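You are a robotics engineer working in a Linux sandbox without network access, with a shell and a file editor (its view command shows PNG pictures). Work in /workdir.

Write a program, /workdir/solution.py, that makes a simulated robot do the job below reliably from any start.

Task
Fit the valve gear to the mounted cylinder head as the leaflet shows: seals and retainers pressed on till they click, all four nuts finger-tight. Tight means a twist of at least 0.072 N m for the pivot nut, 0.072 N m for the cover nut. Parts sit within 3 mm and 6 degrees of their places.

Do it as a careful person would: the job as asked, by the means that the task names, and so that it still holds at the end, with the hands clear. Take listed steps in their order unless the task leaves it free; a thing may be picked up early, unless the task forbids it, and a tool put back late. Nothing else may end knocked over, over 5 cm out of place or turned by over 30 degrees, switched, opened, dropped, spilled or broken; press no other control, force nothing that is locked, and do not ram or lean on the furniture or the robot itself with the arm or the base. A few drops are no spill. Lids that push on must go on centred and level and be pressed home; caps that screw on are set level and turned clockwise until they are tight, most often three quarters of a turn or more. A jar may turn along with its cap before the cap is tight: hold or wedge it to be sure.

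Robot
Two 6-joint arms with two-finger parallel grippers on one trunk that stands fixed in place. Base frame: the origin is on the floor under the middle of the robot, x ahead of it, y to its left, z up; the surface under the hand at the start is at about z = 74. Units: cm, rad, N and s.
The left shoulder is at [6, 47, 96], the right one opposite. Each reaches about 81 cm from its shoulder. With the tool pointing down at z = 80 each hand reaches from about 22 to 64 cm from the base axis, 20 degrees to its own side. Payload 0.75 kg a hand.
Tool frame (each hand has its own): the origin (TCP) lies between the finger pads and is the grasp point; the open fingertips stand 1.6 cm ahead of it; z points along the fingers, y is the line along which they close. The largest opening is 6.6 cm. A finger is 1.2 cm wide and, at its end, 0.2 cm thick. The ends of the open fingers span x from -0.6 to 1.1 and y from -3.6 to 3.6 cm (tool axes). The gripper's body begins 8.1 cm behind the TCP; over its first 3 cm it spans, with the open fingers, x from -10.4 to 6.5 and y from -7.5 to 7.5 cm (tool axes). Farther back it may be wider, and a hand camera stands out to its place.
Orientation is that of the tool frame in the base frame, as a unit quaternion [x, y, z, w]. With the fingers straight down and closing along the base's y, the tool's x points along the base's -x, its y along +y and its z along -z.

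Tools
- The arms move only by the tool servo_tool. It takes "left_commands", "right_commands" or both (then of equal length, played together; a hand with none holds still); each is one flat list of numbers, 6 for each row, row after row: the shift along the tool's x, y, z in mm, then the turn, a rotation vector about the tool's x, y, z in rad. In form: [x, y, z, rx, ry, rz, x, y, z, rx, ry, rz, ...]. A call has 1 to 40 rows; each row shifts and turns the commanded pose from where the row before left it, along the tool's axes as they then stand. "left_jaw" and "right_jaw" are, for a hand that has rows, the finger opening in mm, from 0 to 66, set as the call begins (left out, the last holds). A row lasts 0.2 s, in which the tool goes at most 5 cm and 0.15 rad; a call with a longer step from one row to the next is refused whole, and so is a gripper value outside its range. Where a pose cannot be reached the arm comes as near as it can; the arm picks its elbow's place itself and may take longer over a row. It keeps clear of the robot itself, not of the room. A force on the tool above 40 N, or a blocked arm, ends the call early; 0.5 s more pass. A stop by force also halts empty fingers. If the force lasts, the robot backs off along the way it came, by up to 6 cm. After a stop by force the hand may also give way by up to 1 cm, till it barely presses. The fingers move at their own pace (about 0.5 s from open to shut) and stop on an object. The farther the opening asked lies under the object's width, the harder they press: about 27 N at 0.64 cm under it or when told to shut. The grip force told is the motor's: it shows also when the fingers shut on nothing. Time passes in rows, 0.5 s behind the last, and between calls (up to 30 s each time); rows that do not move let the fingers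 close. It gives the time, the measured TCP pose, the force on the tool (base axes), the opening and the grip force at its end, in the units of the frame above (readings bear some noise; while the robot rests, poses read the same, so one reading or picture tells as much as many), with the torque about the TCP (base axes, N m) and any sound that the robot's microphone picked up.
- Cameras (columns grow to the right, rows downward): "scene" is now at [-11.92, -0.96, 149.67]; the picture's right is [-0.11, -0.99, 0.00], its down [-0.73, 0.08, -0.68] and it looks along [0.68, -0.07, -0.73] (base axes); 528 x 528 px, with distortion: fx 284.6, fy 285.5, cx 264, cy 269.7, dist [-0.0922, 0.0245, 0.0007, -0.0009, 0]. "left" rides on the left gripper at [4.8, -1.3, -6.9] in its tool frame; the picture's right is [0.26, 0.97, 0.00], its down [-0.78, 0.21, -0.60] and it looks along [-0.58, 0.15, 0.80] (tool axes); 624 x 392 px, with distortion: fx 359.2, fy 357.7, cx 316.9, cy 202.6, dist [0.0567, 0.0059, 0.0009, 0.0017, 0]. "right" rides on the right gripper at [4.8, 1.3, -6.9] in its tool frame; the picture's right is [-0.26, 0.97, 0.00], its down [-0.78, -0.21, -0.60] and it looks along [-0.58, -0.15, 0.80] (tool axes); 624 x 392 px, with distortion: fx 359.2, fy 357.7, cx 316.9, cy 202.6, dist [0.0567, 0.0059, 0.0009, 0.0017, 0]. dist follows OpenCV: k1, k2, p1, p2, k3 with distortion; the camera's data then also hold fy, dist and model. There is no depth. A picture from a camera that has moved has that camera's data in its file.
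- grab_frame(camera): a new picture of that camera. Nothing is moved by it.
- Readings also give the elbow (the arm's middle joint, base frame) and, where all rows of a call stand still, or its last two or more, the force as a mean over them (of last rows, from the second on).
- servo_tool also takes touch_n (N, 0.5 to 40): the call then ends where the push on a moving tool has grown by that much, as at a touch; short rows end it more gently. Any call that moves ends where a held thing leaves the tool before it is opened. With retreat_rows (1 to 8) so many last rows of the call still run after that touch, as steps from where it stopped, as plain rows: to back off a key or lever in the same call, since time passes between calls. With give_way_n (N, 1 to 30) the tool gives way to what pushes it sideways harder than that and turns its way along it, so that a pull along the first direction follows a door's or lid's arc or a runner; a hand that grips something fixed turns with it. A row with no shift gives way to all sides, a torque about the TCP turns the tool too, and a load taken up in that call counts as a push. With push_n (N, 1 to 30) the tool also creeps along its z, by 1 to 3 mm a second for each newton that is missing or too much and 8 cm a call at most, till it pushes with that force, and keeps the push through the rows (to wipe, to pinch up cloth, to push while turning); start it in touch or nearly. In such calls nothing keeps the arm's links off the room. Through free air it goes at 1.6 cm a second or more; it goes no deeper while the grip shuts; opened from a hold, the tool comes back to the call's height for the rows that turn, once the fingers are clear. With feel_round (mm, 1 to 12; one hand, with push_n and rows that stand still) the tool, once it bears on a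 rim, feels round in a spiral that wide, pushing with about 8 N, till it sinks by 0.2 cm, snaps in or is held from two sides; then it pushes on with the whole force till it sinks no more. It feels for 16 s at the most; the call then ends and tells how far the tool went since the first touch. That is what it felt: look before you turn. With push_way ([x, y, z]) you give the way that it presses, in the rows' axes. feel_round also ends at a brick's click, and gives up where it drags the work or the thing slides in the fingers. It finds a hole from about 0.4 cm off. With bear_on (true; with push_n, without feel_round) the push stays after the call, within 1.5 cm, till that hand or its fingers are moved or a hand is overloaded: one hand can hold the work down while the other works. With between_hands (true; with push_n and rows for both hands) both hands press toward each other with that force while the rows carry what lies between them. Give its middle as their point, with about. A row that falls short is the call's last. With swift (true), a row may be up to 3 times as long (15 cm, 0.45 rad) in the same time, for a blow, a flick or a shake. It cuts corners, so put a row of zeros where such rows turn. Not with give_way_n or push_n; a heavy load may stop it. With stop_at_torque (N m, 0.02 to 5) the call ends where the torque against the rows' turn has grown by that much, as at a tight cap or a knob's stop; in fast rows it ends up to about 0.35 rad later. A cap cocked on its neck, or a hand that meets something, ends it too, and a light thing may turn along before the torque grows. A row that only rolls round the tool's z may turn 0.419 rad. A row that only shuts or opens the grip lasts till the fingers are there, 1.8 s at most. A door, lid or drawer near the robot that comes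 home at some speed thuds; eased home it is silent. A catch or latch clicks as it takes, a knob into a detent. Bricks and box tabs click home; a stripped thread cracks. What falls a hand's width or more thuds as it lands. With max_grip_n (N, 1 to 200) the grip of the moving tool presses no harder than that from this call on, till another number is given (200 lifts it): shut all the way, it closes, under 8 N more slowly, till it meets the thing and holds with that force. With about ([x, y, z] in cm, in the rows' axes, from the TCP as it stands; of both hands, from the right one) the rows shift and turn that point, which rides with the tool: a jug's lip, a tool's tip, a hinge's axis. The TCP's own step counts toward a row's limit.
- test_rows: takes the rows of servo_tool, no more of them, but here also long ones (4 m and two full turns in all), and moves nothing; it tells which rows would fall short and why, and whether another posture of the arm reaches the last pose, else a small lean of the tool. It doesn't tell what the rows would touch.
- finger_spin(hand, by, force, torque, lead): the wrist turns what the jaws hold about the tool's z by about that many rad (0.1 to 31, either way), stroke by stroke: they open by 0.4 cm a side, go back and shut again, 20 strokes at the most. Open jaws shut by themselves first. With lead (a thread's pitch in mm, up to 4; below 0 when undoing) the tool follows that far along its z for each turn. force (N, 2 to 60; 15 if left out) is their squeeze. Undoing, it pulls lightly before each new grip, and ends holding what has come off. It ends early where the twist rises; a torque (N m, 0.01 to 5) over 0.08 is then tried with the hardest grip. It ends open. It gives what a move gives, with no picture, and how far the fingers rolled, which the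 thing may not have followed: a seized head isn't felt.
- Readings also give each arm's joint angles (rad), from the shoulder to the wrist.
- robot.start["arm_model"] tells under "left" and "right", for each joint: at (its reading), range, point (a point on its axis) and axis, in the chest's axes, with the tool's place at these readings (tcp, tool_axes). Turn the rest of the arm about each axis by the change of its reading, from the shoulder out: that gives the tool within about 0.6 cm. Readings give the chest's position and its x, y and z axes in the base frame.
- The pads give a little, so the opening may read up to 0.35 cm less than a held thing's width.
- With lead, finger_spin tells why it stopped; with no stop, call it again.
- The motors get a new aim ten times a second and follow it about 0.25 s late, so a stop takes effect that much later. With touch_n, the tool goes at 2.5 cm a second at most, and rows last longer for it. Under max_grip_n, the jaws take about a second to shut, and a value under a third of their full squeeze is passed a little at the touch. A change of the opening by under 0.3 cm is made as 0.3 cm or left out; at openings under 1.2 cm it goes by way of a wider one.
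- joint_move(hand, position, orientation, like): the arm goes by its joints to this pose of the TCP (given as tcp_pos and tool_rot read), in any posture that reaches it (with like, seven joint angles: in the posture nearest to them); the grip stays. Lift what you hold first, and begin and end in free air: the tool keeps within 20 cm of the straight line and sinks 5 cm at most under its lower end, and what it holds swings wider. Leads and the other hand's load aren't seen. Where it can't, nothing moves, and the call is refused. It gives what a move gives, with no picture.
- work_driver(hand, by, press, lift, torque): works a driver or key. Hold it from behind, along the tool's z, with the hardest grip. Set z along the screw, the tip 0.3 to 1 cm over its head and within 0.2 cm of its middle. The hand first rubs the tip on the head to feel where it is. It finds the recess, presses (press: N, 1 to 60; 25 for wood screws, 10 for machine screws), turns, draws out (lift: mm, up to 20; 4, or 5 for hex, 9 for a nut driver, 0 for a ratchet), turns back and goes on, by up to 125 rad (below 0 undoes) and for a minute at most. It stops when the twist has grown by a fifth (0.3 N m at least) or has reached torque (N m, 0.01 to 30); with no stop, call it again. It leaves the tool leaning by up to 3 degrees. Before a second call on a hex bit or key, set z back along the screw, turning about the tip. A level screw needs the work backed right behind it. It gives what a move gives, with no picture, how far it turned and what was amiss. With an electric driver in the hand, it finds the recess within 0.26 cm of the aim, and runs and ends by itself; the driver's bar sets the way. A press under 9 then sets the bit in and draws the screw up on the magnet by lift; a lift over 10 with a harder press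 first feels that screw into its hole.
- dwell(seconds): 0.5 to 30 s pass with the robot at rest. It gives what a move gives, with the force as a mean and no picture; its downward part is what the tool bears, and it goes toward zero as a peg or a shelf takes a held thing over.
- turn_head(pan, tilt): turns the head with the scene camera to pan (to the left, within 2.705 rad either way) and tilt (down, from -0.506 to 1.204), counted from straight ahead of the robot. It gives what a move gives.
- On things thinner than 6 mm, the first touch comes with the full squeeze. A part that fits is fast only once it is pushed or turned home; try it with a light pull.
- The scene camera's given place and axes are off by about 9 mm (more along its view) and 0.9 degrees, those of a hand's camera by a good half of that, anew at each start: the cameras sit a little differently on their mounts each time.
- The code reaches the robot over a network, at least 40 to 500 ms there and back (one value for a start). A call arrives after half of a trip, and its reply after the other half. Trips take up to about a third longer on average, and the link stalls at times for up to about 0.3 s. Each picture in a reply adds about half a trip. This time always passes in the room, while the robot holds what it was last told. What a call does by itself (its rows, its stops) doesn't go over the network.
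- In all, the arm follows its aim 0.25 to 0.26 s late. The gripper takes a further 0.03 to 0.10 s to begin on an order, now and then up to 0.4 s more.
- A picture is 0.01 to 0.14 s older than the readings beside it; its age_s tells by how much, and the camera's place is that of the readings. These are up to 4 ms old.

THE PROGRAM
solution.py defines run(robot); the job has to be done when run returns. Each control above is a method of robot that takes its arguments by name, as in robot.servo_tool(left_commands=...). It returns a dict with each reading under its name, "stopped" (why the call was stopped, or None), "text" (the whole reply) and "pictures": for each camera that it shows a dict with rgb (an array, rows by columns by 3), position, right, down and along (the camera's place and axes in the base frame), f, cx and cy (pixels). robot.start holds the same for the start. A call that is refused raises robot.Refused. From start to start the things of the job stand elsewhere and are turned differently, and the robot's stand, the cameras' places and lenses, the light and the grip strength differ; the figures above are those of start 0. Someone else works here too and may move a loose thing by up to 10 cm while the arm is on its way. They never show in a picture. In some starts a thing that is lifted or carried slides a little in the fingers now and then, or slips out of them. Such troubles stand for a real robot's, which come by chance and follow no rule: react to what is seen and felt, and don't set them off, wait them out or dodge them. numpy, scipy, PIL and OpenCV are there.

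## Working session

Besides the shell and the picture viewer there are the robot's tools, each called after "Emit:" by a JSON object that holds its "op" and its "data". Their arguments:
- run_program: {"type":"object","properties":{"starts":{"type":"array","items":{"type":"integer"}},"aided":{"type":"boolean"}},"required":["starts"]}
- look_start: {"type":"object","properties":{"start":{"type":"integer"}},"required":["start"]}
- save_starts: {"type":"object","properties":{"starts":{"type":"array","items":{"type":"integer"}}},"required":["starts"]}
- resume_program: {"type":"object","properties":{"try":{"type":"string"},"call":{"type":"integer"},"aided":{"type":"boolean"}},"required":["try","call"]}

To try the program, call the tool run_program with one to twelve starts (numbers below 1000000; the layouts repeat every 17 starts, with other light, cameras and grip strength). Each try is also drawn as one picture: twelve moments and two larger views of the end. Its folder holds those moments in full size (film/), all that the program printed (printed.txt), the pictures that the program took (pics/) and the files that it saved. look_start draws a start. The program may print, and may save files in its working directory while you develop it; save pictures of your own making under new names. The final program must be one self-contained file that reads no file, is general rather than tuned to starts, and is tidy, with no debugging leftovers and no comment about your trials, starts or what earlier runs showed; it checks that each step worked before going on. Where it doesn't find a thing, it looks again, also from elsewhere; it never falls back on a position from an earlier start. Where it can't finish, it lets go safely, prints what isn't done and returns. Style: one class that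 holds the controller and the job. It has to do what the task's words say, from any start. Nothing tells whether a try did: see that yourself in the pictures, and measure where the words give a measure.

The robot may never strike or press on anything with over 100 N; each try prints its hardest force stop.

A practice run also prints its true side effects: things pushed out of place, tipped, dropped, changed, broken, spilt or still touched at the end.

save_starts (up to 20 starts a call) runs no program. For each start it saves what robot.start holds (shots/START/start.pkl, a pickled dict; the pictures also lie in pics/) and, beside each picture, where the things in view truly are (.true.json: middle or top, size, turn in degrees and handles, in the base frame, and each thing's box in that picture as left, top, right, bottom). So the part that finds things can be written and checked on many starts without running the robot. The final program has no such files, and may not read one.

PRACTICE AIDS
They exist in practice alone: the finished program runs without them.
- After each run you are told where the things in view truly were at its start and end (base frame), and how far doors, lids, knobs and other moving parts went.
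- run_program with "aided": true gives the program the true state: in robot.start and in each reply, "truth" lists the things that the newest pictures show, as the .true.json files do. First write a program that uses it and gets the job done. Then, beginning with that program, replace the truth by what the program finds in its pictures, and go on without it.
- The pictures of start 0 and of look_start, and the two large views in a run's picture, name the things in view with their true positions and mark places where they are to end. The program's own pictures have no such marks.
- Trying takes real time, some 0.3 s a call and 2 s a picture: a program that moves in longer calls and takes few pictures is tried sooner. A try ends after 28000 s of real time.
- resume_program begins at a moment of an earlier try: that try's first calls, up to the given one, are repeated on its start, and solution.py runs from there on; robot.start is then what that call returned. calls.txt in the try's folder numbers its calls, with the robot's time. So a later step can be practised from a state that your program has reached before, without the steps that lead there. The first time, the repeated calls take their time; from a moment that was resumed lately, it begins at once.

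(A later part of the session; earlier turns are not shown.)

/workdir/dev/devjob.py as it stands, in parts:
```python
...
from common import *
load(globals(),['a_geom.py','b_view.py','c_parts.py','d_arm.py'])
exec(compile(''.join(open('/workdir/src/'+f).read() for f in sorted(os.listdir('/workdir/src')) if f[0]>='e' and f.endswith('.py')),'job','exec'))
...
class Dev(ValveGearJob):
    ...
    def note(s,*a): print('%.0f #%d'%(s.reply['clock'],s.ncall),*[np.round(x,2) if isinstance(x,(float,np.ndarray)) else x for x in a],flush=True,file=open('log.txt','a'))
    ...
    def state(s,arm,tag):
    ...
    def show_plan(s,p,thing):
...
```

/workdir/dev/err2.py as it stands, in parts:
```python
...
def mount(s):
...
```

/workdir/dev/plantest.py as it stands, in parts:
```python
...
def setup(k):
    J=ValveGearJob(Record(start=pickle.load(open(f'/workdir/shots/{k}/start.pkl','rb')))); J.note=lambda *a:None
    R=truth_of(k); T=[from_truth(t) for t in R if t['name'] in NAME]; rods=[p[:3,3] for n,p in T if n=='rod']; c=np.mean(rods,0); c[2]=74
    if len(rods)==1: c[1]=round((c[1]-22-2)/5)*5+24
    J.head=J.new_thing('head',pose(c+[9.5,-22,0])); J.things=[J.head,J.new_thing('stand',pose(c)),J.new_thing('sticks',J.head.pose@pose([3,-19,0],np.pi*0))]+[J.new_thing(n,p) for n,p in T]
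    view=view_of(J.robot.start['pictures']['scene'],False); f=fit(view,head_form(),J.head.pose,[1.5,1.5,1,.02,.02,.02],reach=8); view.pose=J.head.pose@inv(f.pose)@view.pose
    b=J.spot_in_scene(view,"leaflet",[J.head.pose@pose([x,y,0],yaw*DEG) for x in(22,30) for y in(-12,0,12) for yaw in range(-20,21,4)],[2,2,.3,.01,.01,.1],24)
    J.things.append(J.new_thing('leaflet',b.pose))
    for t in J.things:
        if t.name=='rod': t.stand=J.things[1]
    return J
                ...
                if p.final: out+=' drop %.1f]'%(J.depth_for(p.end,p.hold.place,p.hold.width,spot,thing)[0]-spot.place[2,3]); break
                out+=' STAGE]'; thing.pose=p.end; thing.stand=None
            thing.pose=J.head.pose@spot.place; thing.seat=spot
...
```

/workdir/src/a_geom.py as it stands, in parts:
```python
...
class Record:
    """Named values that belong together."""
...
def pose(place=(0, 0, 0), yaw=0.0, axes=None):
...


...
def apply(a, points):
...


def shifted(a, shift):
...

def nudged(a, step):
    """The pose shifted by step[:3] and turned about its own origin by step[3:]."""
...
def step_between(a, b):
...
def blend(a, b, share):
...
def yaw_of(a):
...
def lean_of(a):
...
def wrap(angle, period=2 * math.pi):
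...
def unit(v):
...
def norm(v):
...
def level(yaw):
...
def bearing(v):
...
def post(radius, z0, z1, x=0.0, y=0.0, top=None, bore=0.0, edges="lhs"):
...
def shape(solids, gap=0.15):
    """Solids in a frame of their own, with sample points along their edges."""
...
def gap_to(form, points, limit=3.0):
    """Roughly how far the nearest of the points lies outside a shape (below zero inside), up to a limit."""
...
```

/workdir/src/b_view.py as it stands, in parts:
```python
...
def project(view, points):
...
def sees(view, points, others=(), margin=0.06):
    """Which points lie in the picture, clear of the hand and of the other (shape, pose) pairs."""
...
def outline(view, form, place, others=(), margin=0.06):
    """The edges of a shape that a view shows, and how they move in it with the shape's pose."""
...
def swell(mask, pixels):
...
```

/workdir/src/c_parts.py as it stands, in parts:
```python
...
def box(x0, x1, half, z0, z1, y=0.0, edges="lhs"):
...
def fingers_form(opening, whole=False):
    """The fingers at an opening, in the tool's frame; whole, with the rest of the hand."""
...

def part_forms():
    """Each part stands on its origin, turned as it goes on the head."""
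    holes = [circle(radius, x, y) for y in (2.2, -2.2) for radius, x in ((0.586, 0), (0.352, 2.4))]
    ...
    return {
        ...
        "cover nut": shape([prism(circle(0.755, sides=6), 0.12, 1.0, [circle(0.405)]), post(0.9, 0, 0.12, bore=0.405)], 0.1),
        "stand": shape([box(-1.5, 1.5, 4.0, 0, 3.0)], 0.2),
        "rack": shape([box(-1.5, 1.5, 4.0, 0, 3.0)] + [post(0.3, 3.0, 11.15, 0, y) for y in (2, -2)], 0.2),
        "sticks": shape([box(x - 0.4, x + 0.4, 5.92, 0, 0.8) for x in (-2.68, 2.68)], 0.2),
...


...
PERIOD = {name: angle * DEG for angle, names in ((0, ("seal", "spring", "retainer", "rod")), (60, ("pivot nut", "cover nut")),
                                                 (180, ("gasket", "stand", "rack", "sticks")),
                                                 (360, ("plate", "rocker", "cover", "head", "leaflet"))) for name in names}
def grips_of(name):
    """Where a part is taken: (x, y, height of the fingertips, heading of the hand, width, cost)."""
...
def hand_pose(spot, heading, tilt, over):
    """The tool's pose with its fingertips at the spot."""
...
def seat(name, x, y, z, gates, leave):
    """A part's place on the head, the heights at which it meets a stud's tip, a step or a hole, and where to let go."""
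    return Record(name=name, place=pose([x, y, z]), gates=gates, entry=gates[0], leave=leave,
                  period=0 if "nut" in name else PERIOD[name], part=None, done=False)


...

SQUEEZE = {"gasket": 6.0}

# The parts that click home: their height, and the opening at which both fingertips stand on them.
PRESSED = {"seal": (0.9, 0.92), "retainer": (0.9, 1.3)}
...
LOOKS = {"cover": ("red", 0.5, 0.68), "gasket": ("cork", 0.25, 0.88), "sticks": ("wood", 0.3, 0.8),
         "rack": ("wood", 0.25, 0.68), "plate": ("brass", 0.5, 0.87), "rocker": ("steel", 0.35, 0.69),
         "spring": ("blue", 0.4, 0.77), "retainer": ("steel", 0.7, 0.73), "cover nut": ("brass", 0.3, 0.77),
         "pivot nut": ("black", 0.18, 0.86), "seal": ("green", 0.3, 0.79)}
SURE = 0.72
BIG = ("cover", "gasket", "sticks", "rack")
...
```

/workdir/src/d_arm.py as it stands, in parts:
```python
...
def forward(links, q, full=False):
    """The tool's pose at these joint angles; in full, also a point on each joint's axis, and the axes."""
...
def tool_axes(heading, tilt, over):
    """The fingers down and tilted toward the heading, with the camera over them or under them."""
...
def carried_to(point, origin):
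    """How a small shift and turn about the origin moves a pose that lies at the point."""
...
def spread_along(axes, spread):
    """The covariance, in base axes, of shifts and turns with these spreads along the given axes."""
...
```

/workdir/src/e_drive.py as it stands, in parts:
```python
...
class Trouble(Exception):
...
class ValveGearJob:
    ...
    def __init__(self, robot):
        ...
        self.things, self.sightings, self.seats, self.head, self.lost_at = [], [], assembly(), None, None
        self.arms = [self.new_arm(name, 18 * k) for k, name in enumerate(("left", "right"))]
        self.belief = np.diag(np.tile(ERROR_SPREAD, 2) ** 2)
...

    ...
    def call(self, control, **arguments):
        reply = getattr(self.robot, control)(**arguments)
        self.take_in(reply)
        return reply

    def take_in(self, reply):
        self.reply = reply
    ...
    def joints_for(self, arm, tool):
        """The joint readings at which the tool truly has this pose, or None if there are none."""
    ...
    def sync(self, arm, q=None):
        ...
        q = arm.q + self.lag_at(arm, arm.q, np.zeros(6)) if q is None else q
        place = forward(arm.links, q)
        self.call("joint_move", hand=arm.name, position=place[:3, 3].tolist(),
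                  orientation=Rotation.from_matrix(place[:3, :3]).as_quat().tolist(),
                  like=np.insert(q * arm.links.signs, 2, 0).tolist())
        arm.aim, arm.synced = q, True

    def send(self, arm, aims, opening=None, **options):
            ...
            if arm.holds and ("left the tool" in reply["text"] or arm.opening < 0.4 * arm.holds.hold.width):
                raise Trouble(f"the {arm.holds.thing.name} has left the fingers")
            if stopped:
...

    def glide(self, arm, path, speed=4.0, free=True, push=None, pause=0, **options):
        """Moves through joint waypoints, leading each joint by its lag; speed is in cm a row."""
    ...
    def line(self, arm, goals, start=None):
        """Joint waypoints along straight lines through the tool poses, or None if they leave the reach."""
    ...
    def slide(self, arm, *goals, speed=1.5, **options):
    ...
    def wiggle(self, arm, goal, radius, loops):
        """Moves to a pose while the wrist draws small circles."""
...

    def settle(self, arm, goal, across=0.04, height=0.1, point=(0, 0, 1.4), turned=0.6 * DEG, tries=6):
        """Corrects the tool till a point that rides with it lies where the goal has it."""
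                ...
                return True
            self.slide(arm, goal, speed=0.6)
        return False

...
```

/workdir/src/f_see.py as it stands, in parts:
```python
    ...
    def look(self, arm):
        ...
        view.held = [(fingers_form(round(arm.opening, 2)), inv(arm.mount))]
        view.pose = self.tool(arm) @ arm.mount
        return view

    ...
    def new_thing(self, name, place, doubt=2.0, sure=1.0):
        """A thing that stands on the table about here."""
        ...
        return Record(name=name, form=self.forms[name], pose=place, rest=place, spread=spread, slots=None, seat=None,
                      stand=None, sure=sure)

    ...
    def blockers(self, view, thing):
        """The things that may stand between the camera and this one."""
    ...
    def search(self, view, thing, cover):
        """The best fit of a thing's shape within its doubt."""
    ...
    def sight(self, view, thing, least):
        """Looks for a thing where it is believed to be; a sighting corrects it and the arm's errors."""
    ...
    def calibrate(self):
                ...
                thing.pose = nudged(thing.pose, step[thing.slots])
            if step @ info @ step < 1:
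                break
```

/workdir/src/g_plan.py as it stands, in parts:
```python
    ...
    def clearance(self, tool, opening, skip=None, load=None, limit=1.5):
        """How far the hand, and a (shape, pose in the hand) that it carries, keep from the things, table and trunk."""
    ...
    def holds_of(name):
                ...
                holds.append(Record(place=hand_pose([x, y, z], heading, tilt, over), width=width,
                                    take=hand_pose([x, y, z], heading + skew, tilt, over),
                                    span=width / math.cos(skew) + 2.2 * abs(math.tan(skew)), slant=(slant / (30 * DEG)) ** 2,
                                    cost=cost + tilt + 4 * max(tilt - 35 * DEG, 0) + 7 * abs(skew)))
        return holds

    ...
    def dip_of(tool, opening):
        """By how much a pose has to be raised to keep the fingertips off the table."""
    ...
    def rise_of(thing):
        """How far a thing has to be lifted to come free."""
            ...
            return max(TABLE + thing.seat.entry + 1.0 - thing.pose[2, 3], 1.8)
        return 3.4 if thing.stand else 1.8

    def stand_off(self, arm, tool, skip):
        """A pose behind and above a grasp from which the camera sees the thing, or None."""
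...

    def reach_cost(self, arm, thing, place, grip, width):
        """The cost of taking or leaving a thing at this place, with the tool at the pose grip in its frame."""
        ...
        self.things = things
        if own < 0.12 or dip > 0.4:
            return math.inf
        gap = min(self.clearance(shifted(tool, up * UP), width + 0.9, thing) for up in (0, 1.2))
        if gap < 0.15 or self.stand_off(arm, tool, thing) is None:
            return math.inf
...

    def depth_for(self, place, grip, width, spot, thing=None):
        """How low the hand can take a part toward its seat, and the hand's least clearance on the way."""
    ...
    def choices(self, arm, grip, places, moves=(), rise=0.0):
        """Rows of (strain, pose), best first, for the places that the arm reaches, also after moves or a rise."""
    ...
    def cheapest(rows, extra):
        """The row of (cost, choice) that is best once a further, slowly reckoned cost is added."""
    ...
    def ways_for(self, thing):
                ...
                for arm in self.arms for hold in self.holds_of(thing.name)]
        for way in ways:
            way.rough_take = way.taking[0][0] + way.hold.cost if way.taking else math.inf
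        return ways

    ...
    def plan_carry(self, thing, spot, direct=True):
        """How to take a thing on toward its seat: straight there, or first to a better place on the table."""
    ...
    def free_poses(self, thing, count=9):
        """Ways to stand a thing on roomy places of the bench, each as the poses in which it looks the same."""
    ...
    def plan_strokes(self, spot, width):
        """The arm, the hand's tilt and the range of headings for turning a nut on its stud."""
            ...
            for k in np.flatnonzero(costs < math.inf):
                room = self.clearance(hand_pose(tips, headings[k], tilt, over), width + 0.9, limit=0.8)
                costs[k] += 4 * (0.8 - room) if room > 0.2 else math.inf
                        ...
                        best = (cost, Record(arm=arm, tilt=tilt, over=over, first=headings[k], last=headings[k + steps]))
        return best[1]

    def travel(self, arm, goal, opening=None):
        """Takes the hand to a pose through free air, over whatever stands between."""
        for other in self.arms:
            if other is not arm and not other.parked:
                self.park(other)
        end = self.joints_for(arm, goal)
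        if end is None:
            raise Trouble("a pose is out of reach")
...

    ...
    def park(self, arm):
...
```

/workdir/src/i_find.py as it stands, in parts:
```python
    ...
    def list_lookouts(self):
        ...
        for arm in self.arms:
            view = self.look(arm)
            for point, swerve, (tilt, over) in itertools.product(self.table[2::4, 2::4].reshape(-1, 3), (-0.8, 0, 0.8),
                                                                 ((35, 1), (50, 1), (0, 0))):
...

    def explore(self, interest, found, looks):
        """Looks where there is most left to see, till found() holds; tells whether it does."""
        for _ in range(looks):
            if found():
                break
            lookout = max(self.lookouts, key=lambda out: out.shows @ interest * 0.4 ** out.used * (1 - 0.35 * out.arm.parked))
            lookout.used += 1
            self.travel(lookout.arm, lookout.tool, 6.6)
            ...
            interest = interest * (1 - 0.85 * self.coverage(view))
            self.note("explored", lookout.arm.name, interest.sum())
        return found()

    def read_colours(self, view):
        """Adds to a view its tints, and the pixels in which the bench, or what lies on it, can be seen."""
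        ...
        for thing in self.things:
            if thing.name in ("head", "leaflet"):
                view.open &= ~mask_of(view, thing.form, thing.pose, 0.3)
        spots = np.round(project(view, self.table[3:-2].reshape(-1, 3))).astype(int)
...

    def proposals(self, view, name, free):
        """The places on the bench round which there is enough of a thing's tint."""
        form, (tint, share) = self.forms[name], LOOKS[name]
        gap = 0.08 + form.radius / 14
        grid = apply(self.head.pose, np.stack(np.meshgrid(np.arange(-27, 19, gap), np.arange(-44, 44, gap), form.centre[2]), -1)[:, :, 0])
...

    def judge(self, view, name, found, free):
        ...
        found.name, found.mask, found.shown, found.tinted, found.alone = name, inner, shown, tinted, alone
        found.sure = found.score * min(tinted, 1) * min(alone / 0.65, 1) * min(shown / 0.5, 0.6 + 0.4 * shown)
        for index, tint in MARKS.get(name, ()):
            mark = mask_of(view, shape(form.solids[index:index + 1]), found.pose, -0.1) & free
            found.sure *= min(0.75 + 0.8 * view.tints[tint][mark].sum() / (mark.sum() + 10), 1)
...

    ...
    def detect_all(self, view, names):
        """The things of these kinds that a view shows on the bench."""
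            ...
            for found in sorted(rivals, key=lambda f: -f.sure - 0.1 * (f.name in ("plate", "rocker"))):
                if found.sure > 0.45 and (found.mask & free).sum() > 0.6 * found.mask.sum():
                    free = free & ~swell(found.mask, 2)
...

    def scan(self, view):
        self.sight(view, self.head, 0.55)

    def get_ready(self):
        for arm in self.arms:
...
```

```bash
cd /workdir; cat > src/h_act.py <<'E'

    # ---------------------------------------------------------------- taking and leaving

    def aim_at(self, arm, point, distance, heading, tilt, over):
        """The tool's pose at which its camera has the point at this distance, just past the fingertips."""
        axes = tool_axes(heading, tilt, over)
        way = axes @ arm.mount[:3, :3] @ unit(np.array([0, 0.12, 1]))
        return pose(point - way * distance - axes @ arm.mount[:3, 3], axes=axes)

    def widest(self, tool, width, thing):
        """The widest useful opening that keeps the fingers off the neighbours."""
        spares = (2.4, 1.8, 1.3)
        return width + next((spare for spare in spares if self.clearance(tool, width + spare, thing) > 0.6), 0.9)

    def locate(self, arm, thing, around=0.0):
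        """Sights a thing from close by, a rod with its stand, and also what stands so far around it."""
        view, target = self.look(arm), thing.base or thing
        if thing.base:
            target.form = stand_form([rod.offset[1, 3] for rod in self.things if rod.base is target])
        if not self.sight(view, target, 0.65 * usual_score(target.name)):
            self.forget(target)
            self.lost_at = thing.pose[:3, 3]
            raise Trouble(f"the {thing.name} is no longer where it was")
        for other in self.things:
            apart = norm((other.pose - thing.pose)[:2, 3]) - other.form.radius
            if other is not target and not other.base and other.name != "leaflet" and apart < around:
                self.sight(view, other, 0.8 * usual_score(other.name))

    def pick(self, thing, plan):
        """Closes in on a thing by sight, takes it and lifts it."""
        arm, hold = plan.arm, plan.hold
        grip = inv(thing.pose) @ plan.start @ hold.take

        def grasp(rise=0.0):
            return shifted(thing.pose @ grip, (rise + self.dip_of(thing.pose @ grip, hold.span)) * UP)

        self.travel(arm, self.stand_off(arm, grasp(), thing), max(hold.span + 2, 3.5))
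        self.locate(arm, thing, 4 + thing.form.radius)
        aside = step_between(self.tool(arm), grasp())
        if norm(aside[3:]) > 12 * DEG or self.reach_cost(arm, thing, thing.pose, grip, hold.span, 0.06) == math.inf:
            raise Trouble(f"the {thing.name} lies otherwise than it seemed from afar")
        self.slide(arm, grasp(1.3), opening=self.widest(grasp(), hold.span, thing))
        self.locate(arm, thing)
        self.slide(arm, grasp(0.4), speed=0.6)
        self.settle(arm, grasp(), across=0.08, height=0.06, turned=0.8 * DEG)
        self.grip(arm, 0, 5, max_grip_n=SQUEEZE.get(thing.name, 200))
        self.note("gripped", thing.name, arm.opening, arm.squeeze)
        self.forget(thing)
        if abs(arm.opening - hold.width) > 0.4:
            self.grip(arm, hold.span + 0.9)
            self.things.append(self.new_thing(thing.name, thing.pose, 1.0))
            raise Trouble(f"the fingers missed the {thing.name}")
        tool, tip = self.tool(arm), pose([0, 0, 1.4])
        slip = np.kron(np.eye(2), tool[:3, :3].T) @ step_between(tool @ tip, thing.pose @ grip @ tip) * [1, 0, 1, 0, 1, 0]
        arm.holds = Record(thing=thing, hold=hold, place=nudged(tip, slip) @ inv(tip) @ inv(hold.place))
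        self.slide(arm, shifted(tool, self.rise_of(thing) * UP), speed=0.7, free=False)

    def back_off(self, arm, rise=1.5):
        """Draws the empty hand up and back from where it worked."""
        tool, best = self.tool(arm), (-math.inf, None)
        for up, back in ((rise + 1, 3), (rise + 3, 0), (1, rise + 3), (rise + 1, 1), (0, rise + 2), (1, 1)):
            goal = shifted(tool, up * UP - back * tool[:3, 2])
            path = self.line(arm, [goal])
            if path is not None:
                room = min(self.clearance(blend(tool, goal, share), arm.opening, limit=0.6) for share in (0.2, 0.4, 0.7, 1))
                best = max(best, (room + 0.01 * (up + back), path), key=lambda row: row[0])
        self.glide(arm, best[1] or [arm.q - [0, 0.06, 0, 0, 0, 0]], 1.2, free=False)

    def in_hand(self, view):
        """Finds how the held thing lies between the fingers; tells whether the picture shows it."""
        held, best = view.arm.holds, None
        tool, scale = self.tool(view.arm, view.q), min(held.thing.form.radius, 2)
        held.thing.pose = tool @ held.place
        carry = carried_to(held.thing.pose[:3, 3], apply(tool, [0, 0, 1.4]))
        for shift, swing in ((0.1, 1.5), (0.4, 6.0), (0.5, 15.0)):
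            spread = np.r_[shift, 0.03, shift, np.array([0.5, swing, 0.5]) * DEG * scale]
            found = self.search(view, held.thing, carry @ spread_along(tool, spread) @ carry.T)
            if best is None or found.score > best.score + 0.08:
                best = found
            if best.score > (0.6 if swing < 2 else 0.5) and best.surprise < 3:
                break
        if best.score > 0.35:
            held.place = inv(tool) @ best.pose
        return best.score > 0.35

    def sight_head(self, view):
        """The head's pose as this view shows it, past the thing in the hand."""
        held = view.arm.holds
        if held:
            view.held = [view.held[0], (held.thing.form, inv(view.arm.mount) @ held.place)]
        found = self.sight(view, self.head, 0.3)
        view.held = view.held[:1]
        return found.pose if found else self.head.pose

    def let_go(self, arm, spare=0.7):
        held, arm.holds = arm.holds, None
        self.grip(arm, held.hold.width + spare)

    def set_down(self, arm, place):
        """Stands the held thing on the table."""
        held = arm.holds

        def goal(rise):
            tool = shifted(place, rise * UP) @ inv(held.place)
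            return shifted(tool, self.dip_of(tool, held.hold.width) * UP)

        self.travel(arm, goal(2.0))
        self.in_hand(self.look(arm))
        self.slide(arm, goal(0.4), speed=0.6)
        self.slide(arm, goal(-0.1), speed=0.2, free=False)
        self.let_go(arm, 0.9)
        self.things.append(self.new_thing(held.thing.name, place, 0.5))
        self.back_off(arm)

    def put_aside(self, arm):
        """Stands the held thing on a free place of the bench, however it now lies in the fingers."""
        held = arm.holds
        self.in_hand(self.look(arm))
        rows = [(strain + 0.03 * norm((place - held.thing.pose)[:2, 3]), place) for turns in self.free_poses(held.thing)
                for strain, place in self.choices(arm, inv(held.place), turns, rise=2.0)[:3]]
        _, place = self.cheapest(sorted(rows, key=lambda row: row[0]),
                                 lambda at: self.reach_cost(arm, held.thing, at, inv(held.place), held.hold.width, -0.3))
        if place is None:
            raise Trouble(f"there is no place for the {held.thing.name}")
        self.set_down(arm, place)

    # ------------------------------------------------------------------------- fitting

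    @staticmethod
    def goal(arm, z, aside=(0, 0), yaw=0.0):
        """The tool's pose at which the held part stands over its seat at this height."""
        held = arm.holds
        return held.head @ shifted(held.seated, [*aside, z - held.seated[2, 3]]) @ pose(yaw=yaw) @ inv(held.place)

    def height(self, arm):
        return (inv(arm.holds.head) @ self.tool(arm) @ arm.holds.place)[2, 3]

    def take_aim(self, arm):
        view = self.look(arm)
        if not self.in_hand(view):
            raise Trouble(f"the {arm.holds.thing.name} does not show between the fingers")
        arm.holds.head = self.sight_head(view)

    def leave_on(self, spot, offset):
        """Notes that a seat now has a part, which has this pose in the head's frame."""
        self.forget(spot.part)
        spot.part = self.new_thing(spot.name, self.head.pose @ offset)
        spot.part.seat, spot.part.base, spot.part.offset = spot, self.head, offset
        self.things.append(spot.part)

    def pass_gate(self, arm, gate, depth, tight):
        """Eases the held part past a stud's tip, a step or a hole's rim; tells whether it went."""
        for attempt in range(8):
            aside = level(attempt * 2.4)[:2] * 0.06 * math.sqrt(max(attempt - 1, 0))
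            self.slide(arm, self.goal(arm, gate + 0.35, aside), speed=0.5, free=not tight)
            self.settle(arm, self.goal(arm, gate + 0.2, aside), across=0.05, height=0.15, point=arm.holds.place[:3, 3], tries=4)
            self.state(arm, "over %.2f" % gate)
            if attempt or tight:
                self.wiggle(arm, self.goal(arm, gate - 0.25, aside), 0.09, 4)
            else:
                self.slide(arm, self.goal(arm, gate - 0.15, aside), speed=0.15, free=False)
            self.slide(arm, self.goal(arm, gate - depth, aside), speed=0.15, free=False)
            self.take_aim(arm)
            self.state(arm, "past")
            if self.height(arm) < gate - 0.6 * depth:
                return True
            self.slide(arm, self.goal(arm, gate + 0.6), speed=0.5, free=False)
            self.take_aim(arm)
        return False

    def bring_over(self, arm, spot, end):
        """Carries the held part to just above what leads it to its seat."""
        held = arm.holds
        held.head, held.seated = self.head.pose, inv(self.head.pose) @ end
        self.travel(arm, self.goal(arm, spot.entry + 1.3))
        self.take_aim(arm)
        self.slide(arm, self.goal(arm, spot.entry + 0.7), speed=0.6)
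        self.take_aim(arm)

    def put_on(self, arm, spot, end):
        """Leads the held part down to its seat, or as near to it as the fingers can go, and lets go."""
        held = arm.holds
        self.bring_over(arm, spot, end)
        lowest = self.depth_for(self.head.pose @ held.seated, inv(held.place), held.hold.width - 0.2, spot)[0]
        if lowest > spot.gates[-1]:
            raise Trouble(f"the {spot.name} has shifted too far in the fingers")
        lowest = min(lowest, spot.gates[-1] - 0.55)
        self.sounds.clear()
        for gate in spot.gates:
            if not self.pass_gate(arm, gate, 0.55, gate != spot.entry):
                raise Trouble(f"the {spot.name} does not go on")
        while self.height(arm) > lowest + 0.25:
            was = self.height(arm)
            self.slide(arm, self.goal(arm, max(was - 1.0, lowest)), speed=0.25, free=False)
            self.state(arm, "down")
            if was - self.height(arm) < 0.4 * min(was - lowest, 1.0):
                break
        self.let_go(arm)
        self.leave_on(spot, held.seated)
        spot.arm, spot.axes = arm, self.tool(arm)[:3, :3]
        if spot.name in PRESSED:
            self.press_home(spot, held.head)
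        self.back_off(arm, 3)

    @staticmethod
    def pressing_pose(spot, head, z):
        """The tool's pose with its fingertips on a part that stands at this height, and their point that bears on it."""
        corner = np.array([np.clip(-4 * spot.axes[2, 0], -0.5, 0.5), 0, 1.6])
        return pose(apply(head, [*spot.place[:2, 3], z + PRESSED[spot.name][0]]) - spot.axes @ corner, axes=spot.axes), corner

    def press_home(self, spot, head):
        """Presses a part down with both fingertips, harder and harder, till it clicks."""
        arm, (top, corner) = spot.arm, self.pressing_pose(spot, head, spot.place[2, 3])
        self.slide(arm, self.pressing_pose(spot, head, spot.entry + 0.5)[0], speed=0.6, free=False)
        self.grip(arm, PRESSED[spot.name][1], 5)
        self.slide(arm, shifted(top, 0.6 * UP), speed=0.3, free=False)
        self.settle(arm, shifted(top, 0.4 * UP), across=0.07, height=0.2, point=corner, tries=3, free=False)
        self.slide(arm, top, speed=0.2, free=False)
        for force in (5, 10, 15, 20, 25, 30):
            if self.clicked() or not self.slide(arm, top, push=-force * UP):
                break
            self.note("    press", force, (apply(self.tool(arm), corner) - apply(top, corner)) * 10, arm.force, arm.opening)
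        spot.done, spot.efforts = self.clicked(), spot.efforts + 1
        self.slide(arm, shifted(top, 0.5 * UP), speed=0.3, free=False)

    def clicked(self):
        return "snap" in self.sounds or "click" in self.sounds

    def press_again(self, spot):
        self.travel(spot.arm, self.pressing_pose(spot, self.head.pose, spot.entry + 1.5)[0], 3.0)
        self.press_home(spot, self.sight_head(self.look(spot.arm)))
        self.back_off(spot.arm, 3)

    # ---------------------------------------------------------------------------- nuts

    def start_nut(self, arm, spot, end):
        """Sets the held nut on its stud and turns it till the thread holds it against a light pull."""
        held = arm.holds
        self.bring_over(arm, spot, end)
        for attempt in range(8):
            aside = level(attempt * 2.4)[:2] * 0.06 * math.sqrt(max(attempt - 1, 0))
            self.slide(arm, self.goal(arm, spot.entry + 0.35, aside), speed=0.5)
            self.settle(arm, self.goal(arm, spot.entry + 0.2, aside), across=0.04, height=0.15, point=held.place[:3, 3])
            self.wiggle(arm, self.goal(arm, spot.leave - 0.2, aside), 0.07 if attempt else 0.03, 3)
            self.state(arm, "on")
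            self.slide(arm, *(self.goal(arm, spot.leave - 0.25, aside, -angle * DEG) for angle in range(10, 61, 10)),
                       speed=2.5, free=False)
            self.state(arm, "turned")
            self.slide(arm, self.goal(arm, spot.leave + 0.55, aside, -60 * DEG), speed=0.15, free=False)
            self.take_aim(arm)
            self.state(arm, "pulled")
            if self.height(arm) < spot.leave + 0.27:
                self.slide(arm, self.goal(arm, spot.leave, aside, -60 * DEG), speed=0.3, free=False)
                self.let_go(arm, 0.9)
                self.leave_on(spot, shifted(held.seated, (spot.leave - spot.place[2, 3]) * UP) @ pose(yaw=-60 * DEG))
                self.back_off(arm, 1.0)
                return
            self.slide(arm, *(self.goal(arm, spot.entry + 0.8, yaw=-angle * DEG) for angle in range(60, -1, -10)), speed=3)
            self.take_aim(arm)
        raise Trouble(f"the {spot.name} does not take the thread")

    def tighten(self, spot):
        """Turns a started nut stroke by stroke, till it stands still and its corners force a firm grip apart."""
        nut, (*_, flats, width, _) = spot.part, grips_of(spot.name)[0]
        plan = self.plan_strokes(spot, width)
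        arm, head, z = plan.arm, self.head.pose, nut.offset[2, 3]
        self.note("STROKES", arm.name, np.degrees([plan.tilt, plan.first, plan.last]), plan.over)

        def at(heading, rise=0.0):
            return hand_pose(apply(head, [*spot.place[:2, 3], z + 0.6 + rise]), heading, plan.tilt, plan.over)

        def swing_to(heading, **options):
            now = plan.first + wrap(yaw_of(self.tool(arm) @ inv(at(plan.first))) + 1) - 1
            headings = np.linspace(now, heading, int(abs(heading - now) / (8 * DEG)) + 2)[1:]
            self.slide(arm, *map(at, headings), speed=4, free=False, **options)
            return arm.opening

        first, doubtful = plan.first - (plan.first - yaw_of(nut.pose) - flats + 5 * DEG) % (60 * DEG) + 5 * DEG, False
        self.travel(arm, at(first, 1.6), width + 1.1)
        head = self.sight_head(self.look(arm))
        self.slide(arm, at(first), speed=0.5)
        for stroke in range(60):
            self.settle(arm, at(first), across=0.12, height=0.15, turned=3 * DEG, tries=3, free=False)
            stops = [first - angle * DEG for angle in ((2, 15, 30, 45) if doubtful else (25,))]
            stops = [heading for heading in stops if heading > plan.last] + [plan.last]
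            widths = [swing_to(stops[0], opening=0, pause=6, max_grip_n=24 if doubtful else 16), *map(swing_to, stops[1:])]
            self.grip(arm, width + 1.0, 2)
            if doubtful or max(widths) > width + 0.03 or stroke % 6 == 0:
                self.note("   stroke", stroke, np.array(widths), z, arm.force)
            if min(widths) < width - 0.4:
                raise Trouble(f"the fingers came off the {spot.name}")
            if doubtful and np.max(widths - np.minimum.accumulate(widths)) > 0.07:
                spot.efforts += 1
                break
            doubtful, first = max(widths) > width + 0.03, plan.first
            z = max(z - PITCH * (stops[0] - plan.last + 25 * DEG) / (2 * math.pi), spot.place[2, 3])
            swing_to(first)
        self.leave_on(spot, shifted(nut.offset, (z - nut.offset[2, 3]) * UP))
        self.back_off(arm, 2)

    # ------------------------------------------------------------------------- checking

    def side_views(self, thing):
        """Rows of (arm, tool pose) from which a thing's height on the head shows, the best first."""
        point, rows = apply(thing.pose, [0, 0, thing.form.corners[:, 2].max() - 0.5]), []
        for arm, swerve, tilt, distance in itertools.product(self.arms, np.arange(-1.2, 1.3, 0.4), (5, 20), (16, 21)):
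            heading = bearing(point - arm.links.shoulder) + swerve
            tool = self.aim_at(arm, point, distance + thing.form.radius, heading, tilt * DEG, 0)
            if self.strain(arm, tool) < 3 and self.clearance(tool, 6.6) >= 1.5:
                view = Record(**{**vars(arm.view), "pose": tool @ arm.mount, "held": [(fingers_form(6.6), inv(arm.mount))]})
                edge = outline(view, thing.form, thing.pose, self.blockers(view, thing))
                turning = np.abs(self.joints_for(arm, tool) - arm.q).max()
                rows.append((edge.weights @ np.abs(edge.jacobian[:, 2]) * (0.3 if arm.parked else 1 - 0.1 * turning), arm, tool))
        chosen = []
        for _, arm, tool in sorted(rows, key=lambda row: -row[0]):
            if all(norm(step_between(tool, other)[3:]) > 0.7 for _, other in chosen):
                chosen.append((arm, tool))
        return chosen

    def inspect(self, spot):
        """Looks at a seat from the side; its part's pose in the head's frame, seated or caught higher up, or None."""
        thing, best = spot.part, None
        seated = pose(spot.place[:3, 3], yaw_of(thing.offset))
        spread = [0.1, 0.1, 0.15, 0.05, 0.05, 0.1 if PERIOD[spot.name] else 0.001]
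        for count, (arm, tool) in enumerate(self.side_views(thing)[:3]):
            self.travel(arm, tool, 6.6)
            view = self.look(arm)
            head, others = self.sight_head(view), self.blockers(view, thing)
            self.read_colours(view)
            fits = [fit(view, thing.form, head @ seated @ pose(rise * UP, yaw), spread, others, reach=4, tries=8)
                    for rise in np.arange(0, spot.entry + 0.3 - spot.place[2, 3], 0.3)
                    for yaw in (np.arange(4) * 15 * DEG if "nut" in spot.name else (0,))]
            for found in fits:
                found.offset = inv(head) @ found.pose
                found.sure = found.score * self.tinted(view, spot.name, found.pose, others)
                found.sure += 0.05 * self.is_seated(spot, found.offset)
            found = max(fits, key=lambda f: f.sure)
            self.inspected(view, spot, head, fits, found)
            best = found if best is None or found.sure > best.sure else best
            if best.sure > (0.55 if self.is_seated(spot, best.offset) or count or "nut" in spot.name else 0.9):
                break
        return best.offset if best and best.sure > 0.35 else None

    def tinted(self, view, name, place, others):
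        """Up to 1, how well the pixels in which a part should show have its tint."""
        if name not in LOOKS or LOOKS[name][0] == "steel":
            return 1.0
        points = apply(place, self.clouds[name][::3])
        u, v = np.round(project(view, points[sees(view, points, [(self.forms[name], place), *others])])).astype(int).T
        return min(0.4 + swell(view.tints[LOOKS[name][0]], 1)[v, u].sum() / (len(u) + 1) / LOOKS[name][1], 1.0)

    @staticmethod
    def is_seated(spot, offset):
        miss = step_between(spot.place, offset)
        turned = abs(wrap(yaw_of(offset), spot.period)) if spot.period else 0
        return bool(norm(miss[:2]) < 0.25 and abs(miss[2]) < 0.3 and lean_of(offset) < 5.5 * DEG and turned < 4.5 * DEG)
E
cat > src/j_job.py <<'E'

    # -------------------------------------------------------------------------- the work

    def carry(self, thing, spot, plan):
        self.show_plan(plan, thing)
        self.tried = (plan.arm.name, plan.hold.kind)
        self.pick(thing, plan)
        if not plan.final:
            self.set_down(plan.arm, plan.end)
        elif "nut" in spot.name:
            self.start_nut(plan.arm, spot, plan.end)
        else:
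            self.put_on(plan.arm, spot, plan.end)

    def fetch(self, spot):
        """Takes a part from the bench a step on toward its seat."""
        self.seek(spot.name)
        things = sorted(self.loose(spot.name), key=lambda thing: -thing.sure)[:self.needed()[spot.name]]
        for thing in sorted(things, key=lambda thing: -thing.pose[1, 3] * spot.place[1, 3]):
            plan = self.plan_carry(thing, spot)
            if plan:
                return self.carry(thing, spot, plan)
        raise Trouble(f"no hand can take the {spot.name}")

    def check(self, spot):
        """Inspects the part on a seat, and does what is still needed to get it home."""
        offset = self.inspect(spot)
        if offset is None:
            self.lost_at = spot.part.pose[:3, 3]
            self.forget(spot.part)
            raise Trouble(f"the {spot.name} is not on its seat")
        self.leave_on(spot, offset)
        if self.is_seated(spot, offset) and spot.efforts >= ("nut" in spot.name) + 2 * (spot.name in PRESSED):
            spot.done = True
        elif "nut" in spot.name:
            self.tighten(spot)
        elif spot.name in PRESSED:
            self.press_again(spot)
        else:
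            spot.part.base, spot.part.spread = None, np.array([0.3, 0.3, 0.3, 0.06, 0.06, spot.part.spread[5]])
            plan = self.plan_carry(spot.part, spot)
            if plan is None:
                raise Trouble(f"the {spot.name} is caught where no hand can take it")
            self.carry(spot.part, spot, plan)

    def recover(self, spot):
        """After a setback, frees the hands: what is still held goes back on the bench."""
        for arm in (arm for arm in self.arms if not arm.parked):
            held = arm.holds
            self.call("dwell", seconds=1.0)
            if held:
                offset = inv(self.head.pose) @ self.tool(arm) @ held.place
                over_seat = norm((offset - spot.place)[:2, 3]) < 1.2
                if arm.opening > 0.4 * held.hold.width:
                    rise = (spot.entry + 1.3 if over_seat else 3.4) - offset[2, 3]
                    self.slide(arm, shifted(self.tool(arm), max(rise, 0.1) * UP), speed=0.5, free=False)
                    self.put_aside(arm)
                    continue
                arm.holds, self.lost_at = None, apply(self.head.pose, offset[:3, 3])
                if over_seat:
                    self.leave_on(spot, pose(spot.place[:3, 3], yaw_of(offset)))
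            elif arm.squeeze > 3 and arm.opening > 0.2:
                self.grip(arm, arm.opening + 0.9)
            if self.clearance(self.tool(arm), arm.opening) < 1.5 or self.tool(arm)[2, 3] < TABLE + 5:
                self.back_off(arm)

    def install(self, spot):
        """Gets a part home on its seat, meeting whatever goes wrong on the way."""
        self.shunned.clear()
        upset = False
        for _ in range(24):
            try:
                self.tried = None
                (self.recover if upset else self.check if spot.part else self.fetch)(spot)
                upset = False
            except Trouble as trouble:
                print(f"{trouble}; trying again")
                self.note("TROUBLE", trouble)
                self.shunned[self.tried] += self.lost_at is None and "left the fingers" not in str(trouble)
                upset = True
            if spot.done and not upset:
                return
        raise Trouble(f"the {spot.name} could not be fitted")

    def work(self):
        self.get_ready()
        self.survey()
        for spot in self.seats:
            self.install(spot)
        for arm in self.arms:
            self.park(arm)
E
python3 - <<'E'
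def sub(f,a,b,n=1):
    s=open('src/'+f).read(); assert s.count(a)>=1,(f,a); open('src/'+f,'w').write(s.replace(a,b) if n==0 else s.replace(a,b,n))
sub('c_parts.py','def part_forms():','''def stand_form(rods=()):
    """The wooden stand, with push rods in the holes at these y."""
    return shape([box(-1.5, 1.5, 4.0, 0, 3.0)] + [post(0.3, 3.0, 11.15, 0, y) for y in rods], 0.2)


def part_forms():''')
sub('c_parts.py','''shape([box(-1.5, 1.5, 4.0, 0, 3.0)], 0.2),''','stand_form(),')
sub('c_parts.py','''shape([box(-1.5, 1.5, 4.0, 0, 3.0)] + [post(0.3, 3.0, 11.15, 0, y) for y in (2, -2)], 0.2),''','stand_form((2, -2)),')
sub('c_parts.py','part=None, done=False)','part=None, efforts=0, done=False)')
sub('c_parts.py','SQUEEZE = {"gasket": 6.0}\n','SQUEEZE = {"gasket": 6.0}\nPITCH = 0.125\n')
open('src/c_parts.py','a').write('''

def usual_score(name):
    return LOOKS[name][2] if name in LOOKS else 0.68
''')
sub('e_drive.py','''        self.arms = [self.new_arm''','''        self.shunned, self.tried = collections.Counter(), None
        self.arms = [self.new_arm''')
sub('e_drive.py','''        reply = getattr(self.robot, control)(**arguments)
''','''        try:
            reply = getattr(self.robot, control)(**arguments)
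        except self.robot.Refused as refusal:
            raise Trouble(f"the robot refused a call ({refusal})") from refusal
''')
sub('e_drive.py','''        place = forward(arm.links, q)
        self.call("joint_move"''','''        place, arm.synced = forward(arm.links, q), True
        self.call("joint_move"''')
sub('e_drive.py','arm.aim, arm.synced = q, True','arm.aim = q')
sub('e_drive.py','turned=0.6 * DEG, tries=6):','turned=0.6 * DEG, tries=6, free=True):')
sub('e_drive.py','self.slide(arm, goal, speed=0.6)','self.slide(arm, goal, speed=0.6, free=free)')
sub('f_see.py','stand=None, sure=sure)','''base=None, sure=sure)

    def forget(self, thing):
        """Strikes a thing, and what rests on it, from the list."""
        if thing:
            self.things = [other for other in self.things if other is not thing and other.base is not thing]
            if thing.seat:
                thing.seat.part = None''')
sub('f_see.py','''        view.pose = self.tool(arm) @ arm.mount
        return view''','''        view.pose, arm.view = self.tool(arm) @ arm.mount, view
        return view''')
sub('f_see.py','''            if step @ info @ step < 1:
                break
''','''            if step @ info @ step < 1:
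                break
        for thing in self.things:
            if thing.base:
                thing.pose = thing.base.pose @ thing.offset
''')
sub('g_plan.py','thing.stand','thing.base')
sub('../dev/plantest.py','t.stand=','t.base='); sub('../dev/plantest.py','thing.stand=','thing.base=')
sub('g_plan.py','def reach_cost(self, arm, thing, place, grip, width):','def reach_cost(self, arm, thing, place, grip, width, least=0.14):')
sub('g_plan.py','if own < 0.12 or dip','if own < least - 0.02 or dip')
sub('g_plan.py','if gap < 0.15 or self','if gap < least or self')
sub('g_plan.py','''                                    take=hand_pose([x, y, z], heading + skew, tilt, over),
''','''                                    take=hand_pose([x, y, z], heading + skew, tilt, over),
                                    kind=(x, y, heading, over, round(tilt / (20 * DEG))),
''')
sub('g_plan.py','''        for way in ways:
            way.rough_take = ''','''        for way in ways:
            way.hold.cost += 1.5 * self.shunned[way.arm.name, way.hold.kind]
            way.rough_take = ''')
sub('g_plan.py','''self.clearance(hand_pose(tips, headings[k], tilt, over), width + 0.9, limit=0.8)''','''self.clearance(hand_pose(tips, headings[k], tilt, over), width + 0.9, spot.part, limit=0.8)''')
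sub('g_plan.py','''        return best[1]

    def travel''','''        if best[1] is None:
            raise Trouble(f"no hand can turn the {spot.name}")
        return best[1]

    def travel''')
sub('g_plan.py','''        for other in self.arms:
            if other is not arm and not other.parked:
                self.park(other)
        end = self.joints_for(arm, goal)
''','''        for other in self.arms:
            if other is not arm and not other.parked:
                self.park(other)
        end = None if goal is None else self.joints_for(arm, goal)
''')
s=open('src/i_find.py').read()
s=s.replace('form, (tint, share) = self.forms[name], LOOKS[name]\n        gap','form, (tint, share, _) = self.forms[name], LOOKS[name]\n        gap')
s=s.replace('form, (tint, share) = self.forms[name], LOOKS[name]\n        whole','form, (tint, share, usual) = self.forms[name], LOOKS[name]\n        whole')
s=s.replace('found.sure = found.score * min(tinted, 1)','found.sure = found.score / usual * min(tinted, 1)')
s=s.replace('found.pose, -0.1) & free','found.pose, -0.04) & free')
s=s.replace('if found.sure > 0.45 and','if found.sure > 0.55 and')
s=s.replace('''            if thing.name in ("head", "leaflet"):
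''','''            if thing.name in ("head", "leaflet", "stand") or thing.base:
''')
s=s.replace('''            view = self.look(arm)
            for point, swerve,''','''            view = Record(**{**vars(arm.view), "held": [(fingers_form(6.6), inv(arm.mount))]})
            for point, swerve,''')
s=s.replace('''            lookout = max(self.lookouts, key=lambda out: out.shows @ interest * 0.4 ** out.used * (1 - 0.35 * out.arm.parked))
''','''            self.lookouts.sort(key=lambda out: -out.shows @ interest * 0.4 ** out.used * (1 - 0.35 * out.arm.parked))
            lookout = next(out for out in self.lookouts if self.clearance(out.tool, 6.6) >= 1.5)
''')
s=s.replace('''    def explore(self, interest, found, looks):
        """Looks where there is most left to see, till found() holds; tells whether it does."""
        for _ in range(looks):
            if found():
''','''    def explore(self, interest, enough, looks):
        """Looks, so many times at most, where there is most of interest left to see, till that is enough."""
        for _ in range(looks):
            if enough(interest):
''')
s=s.replace('''interest.sum())
        return found()
''','''interest.sum(), dict(self.wanted()))
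''')
a=s.index('    def scan(self, view):'); b=s.index('    def get_ready')
s=s[:a]+'''    def loose(self, name):
        return [thing for thing in self.things if thing.name == name and not thing.seat and thing.sure > SURE]

    def needed(self):
        return collections.Counter(spot.name for spot in self.seats if not spot.part)

    def wanted(self):
        """How many parts of each kind are still to be found."""
        return self.needed() - collections.Counter({name: len(self.loose(name)) for name in self.needed()})

    def clash(self, first, second):
        """Whether two things cannot both be where they are believed to be."""
        if first.name == second.name and first.name in BIG:
            return True
        return ({first.name, second.name} != {"gasket", "sticks"}
                and gap_to(first.form, apply(inv(first.pose) @ second.pose, self.clouds[second.name])) < -0.05)

    def scan(self, view):
        """Brings the list of things on the bench up to date with a view."""
        self.sight(view, self.head, 0.55)
        names = [*self.needed(), "sticks"] + ["rack"] * ("rod" in self.wanted())
        finds = [self.new_thing(found.name, pose([*found.pose[:2, 3], TABLE + 0.5 * (found.name == "gasket")], yaw_of(found.pose)),
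                                0.7, found.sure) for found in self.detect_all(view, names)]
        self.note("   finds", [(t.name, round(t.sure, 2)) for t in finds])
        for thing in [thing for thing in self.things if thing.name in LOOKS and not thing.seat]:
            points = apply(thing.pose, thing.form.corners)
            plain = sees(view, points, self.blockers(view, thing), 0.3).all() and norm(points[0] - view.pose[:3, 3]) < 38
            if plain and not any(new.name == thing.name and norm((new.pose - thing.pose)[:2, 3]) < 1 for new in finds):
                thing.sure *= 0.7
                if thing.sure < 0.5:
                    self.forget(thing)
        for new in finds:
            rivals = [thing for thing in self.things if thing.name in LOOKS and not thing.seat and self.clash(new, thing)]
            if all(new.sure > rival.sure for rival in rivals):
                for rival in rivals:
                    self.forget(rival)
                self.things += self.unpack(view, new) if new.name == "rack" and new.sure > SURE else [new]

    def unpack(self, view, rack):
        """A rack as its stand and the rods that are still in it."""
        stand = self.new_thing("stand", rack.pose, 0.7)
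        rods = [self.new_thing("rod", rack.pose @ pose([0, y, 0.4])) for y in (2, -2)]
        for rod in rods:
            rod.base, rod.offset = stand, inv(rack.pose) @ rod.pose
        rods.sort(key=lambda rod: -fit(view, rod.form, rod.pose, [0.2, 0.2, 0.2, 0.02, 0.02, 0.001]).score)
        return [stand, *rods[:self.wanted()["rod"]]]

    def survey(self):
        spots = self.table[..., 0].size
        self.explore(np.ones(spots), lambda interest: not self.wanted() and interest.sum() < 0.2 * spots, 22)

    def seek(self, name):
        """Looks for what has gone astray, first round where it was lost, then all over the bench."""
        spots = self.table.reshape(-1, 3)
        if self.lost_at is not None:
            interest = np.exp(-np.sum((spots - self.lost_at)[:, :2] ** 2, 1) / 150) + 0.02
            self.lost_at = None
            self.explore(interest, lambda _: not self.wanted(), 6)
        self.explore(np.ones(len(spots)), lambda _: self.loose(name), 16)
        if not self.loose(name):
            raise Trouble(f"the {name} is nowhere to be seen")

'''+s[b:]
open('src/i_find.py','w').write(s)
E
cat /tmp/p1.txt /tmp/p2.txt
```

```text
== layout 0 [45. -3.] 17 parts
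Traceback (most recent call last):
  File "/workdir/dev/plantest.py", line 30, in <module>
    p=J.plan_carry(thing,spot)
  File "job", line 514, in plan_carry
  File "job", line 468, in choices
TypeError: can't multiply sequence by non-int of type 'numpy.bool'
== layout 9 [55. -3.] 17 parts
Traceback (most recent call last):
  File "/workdir/dev/plantest.py", line 30, in <module>
    p=J.plan_carry(thing,spot)
  File "job", line 514, in plan_carry
  File "job", line 468, in choices
TypeError: can't multiply sequence by non-int of type 'numpy.bool'
```

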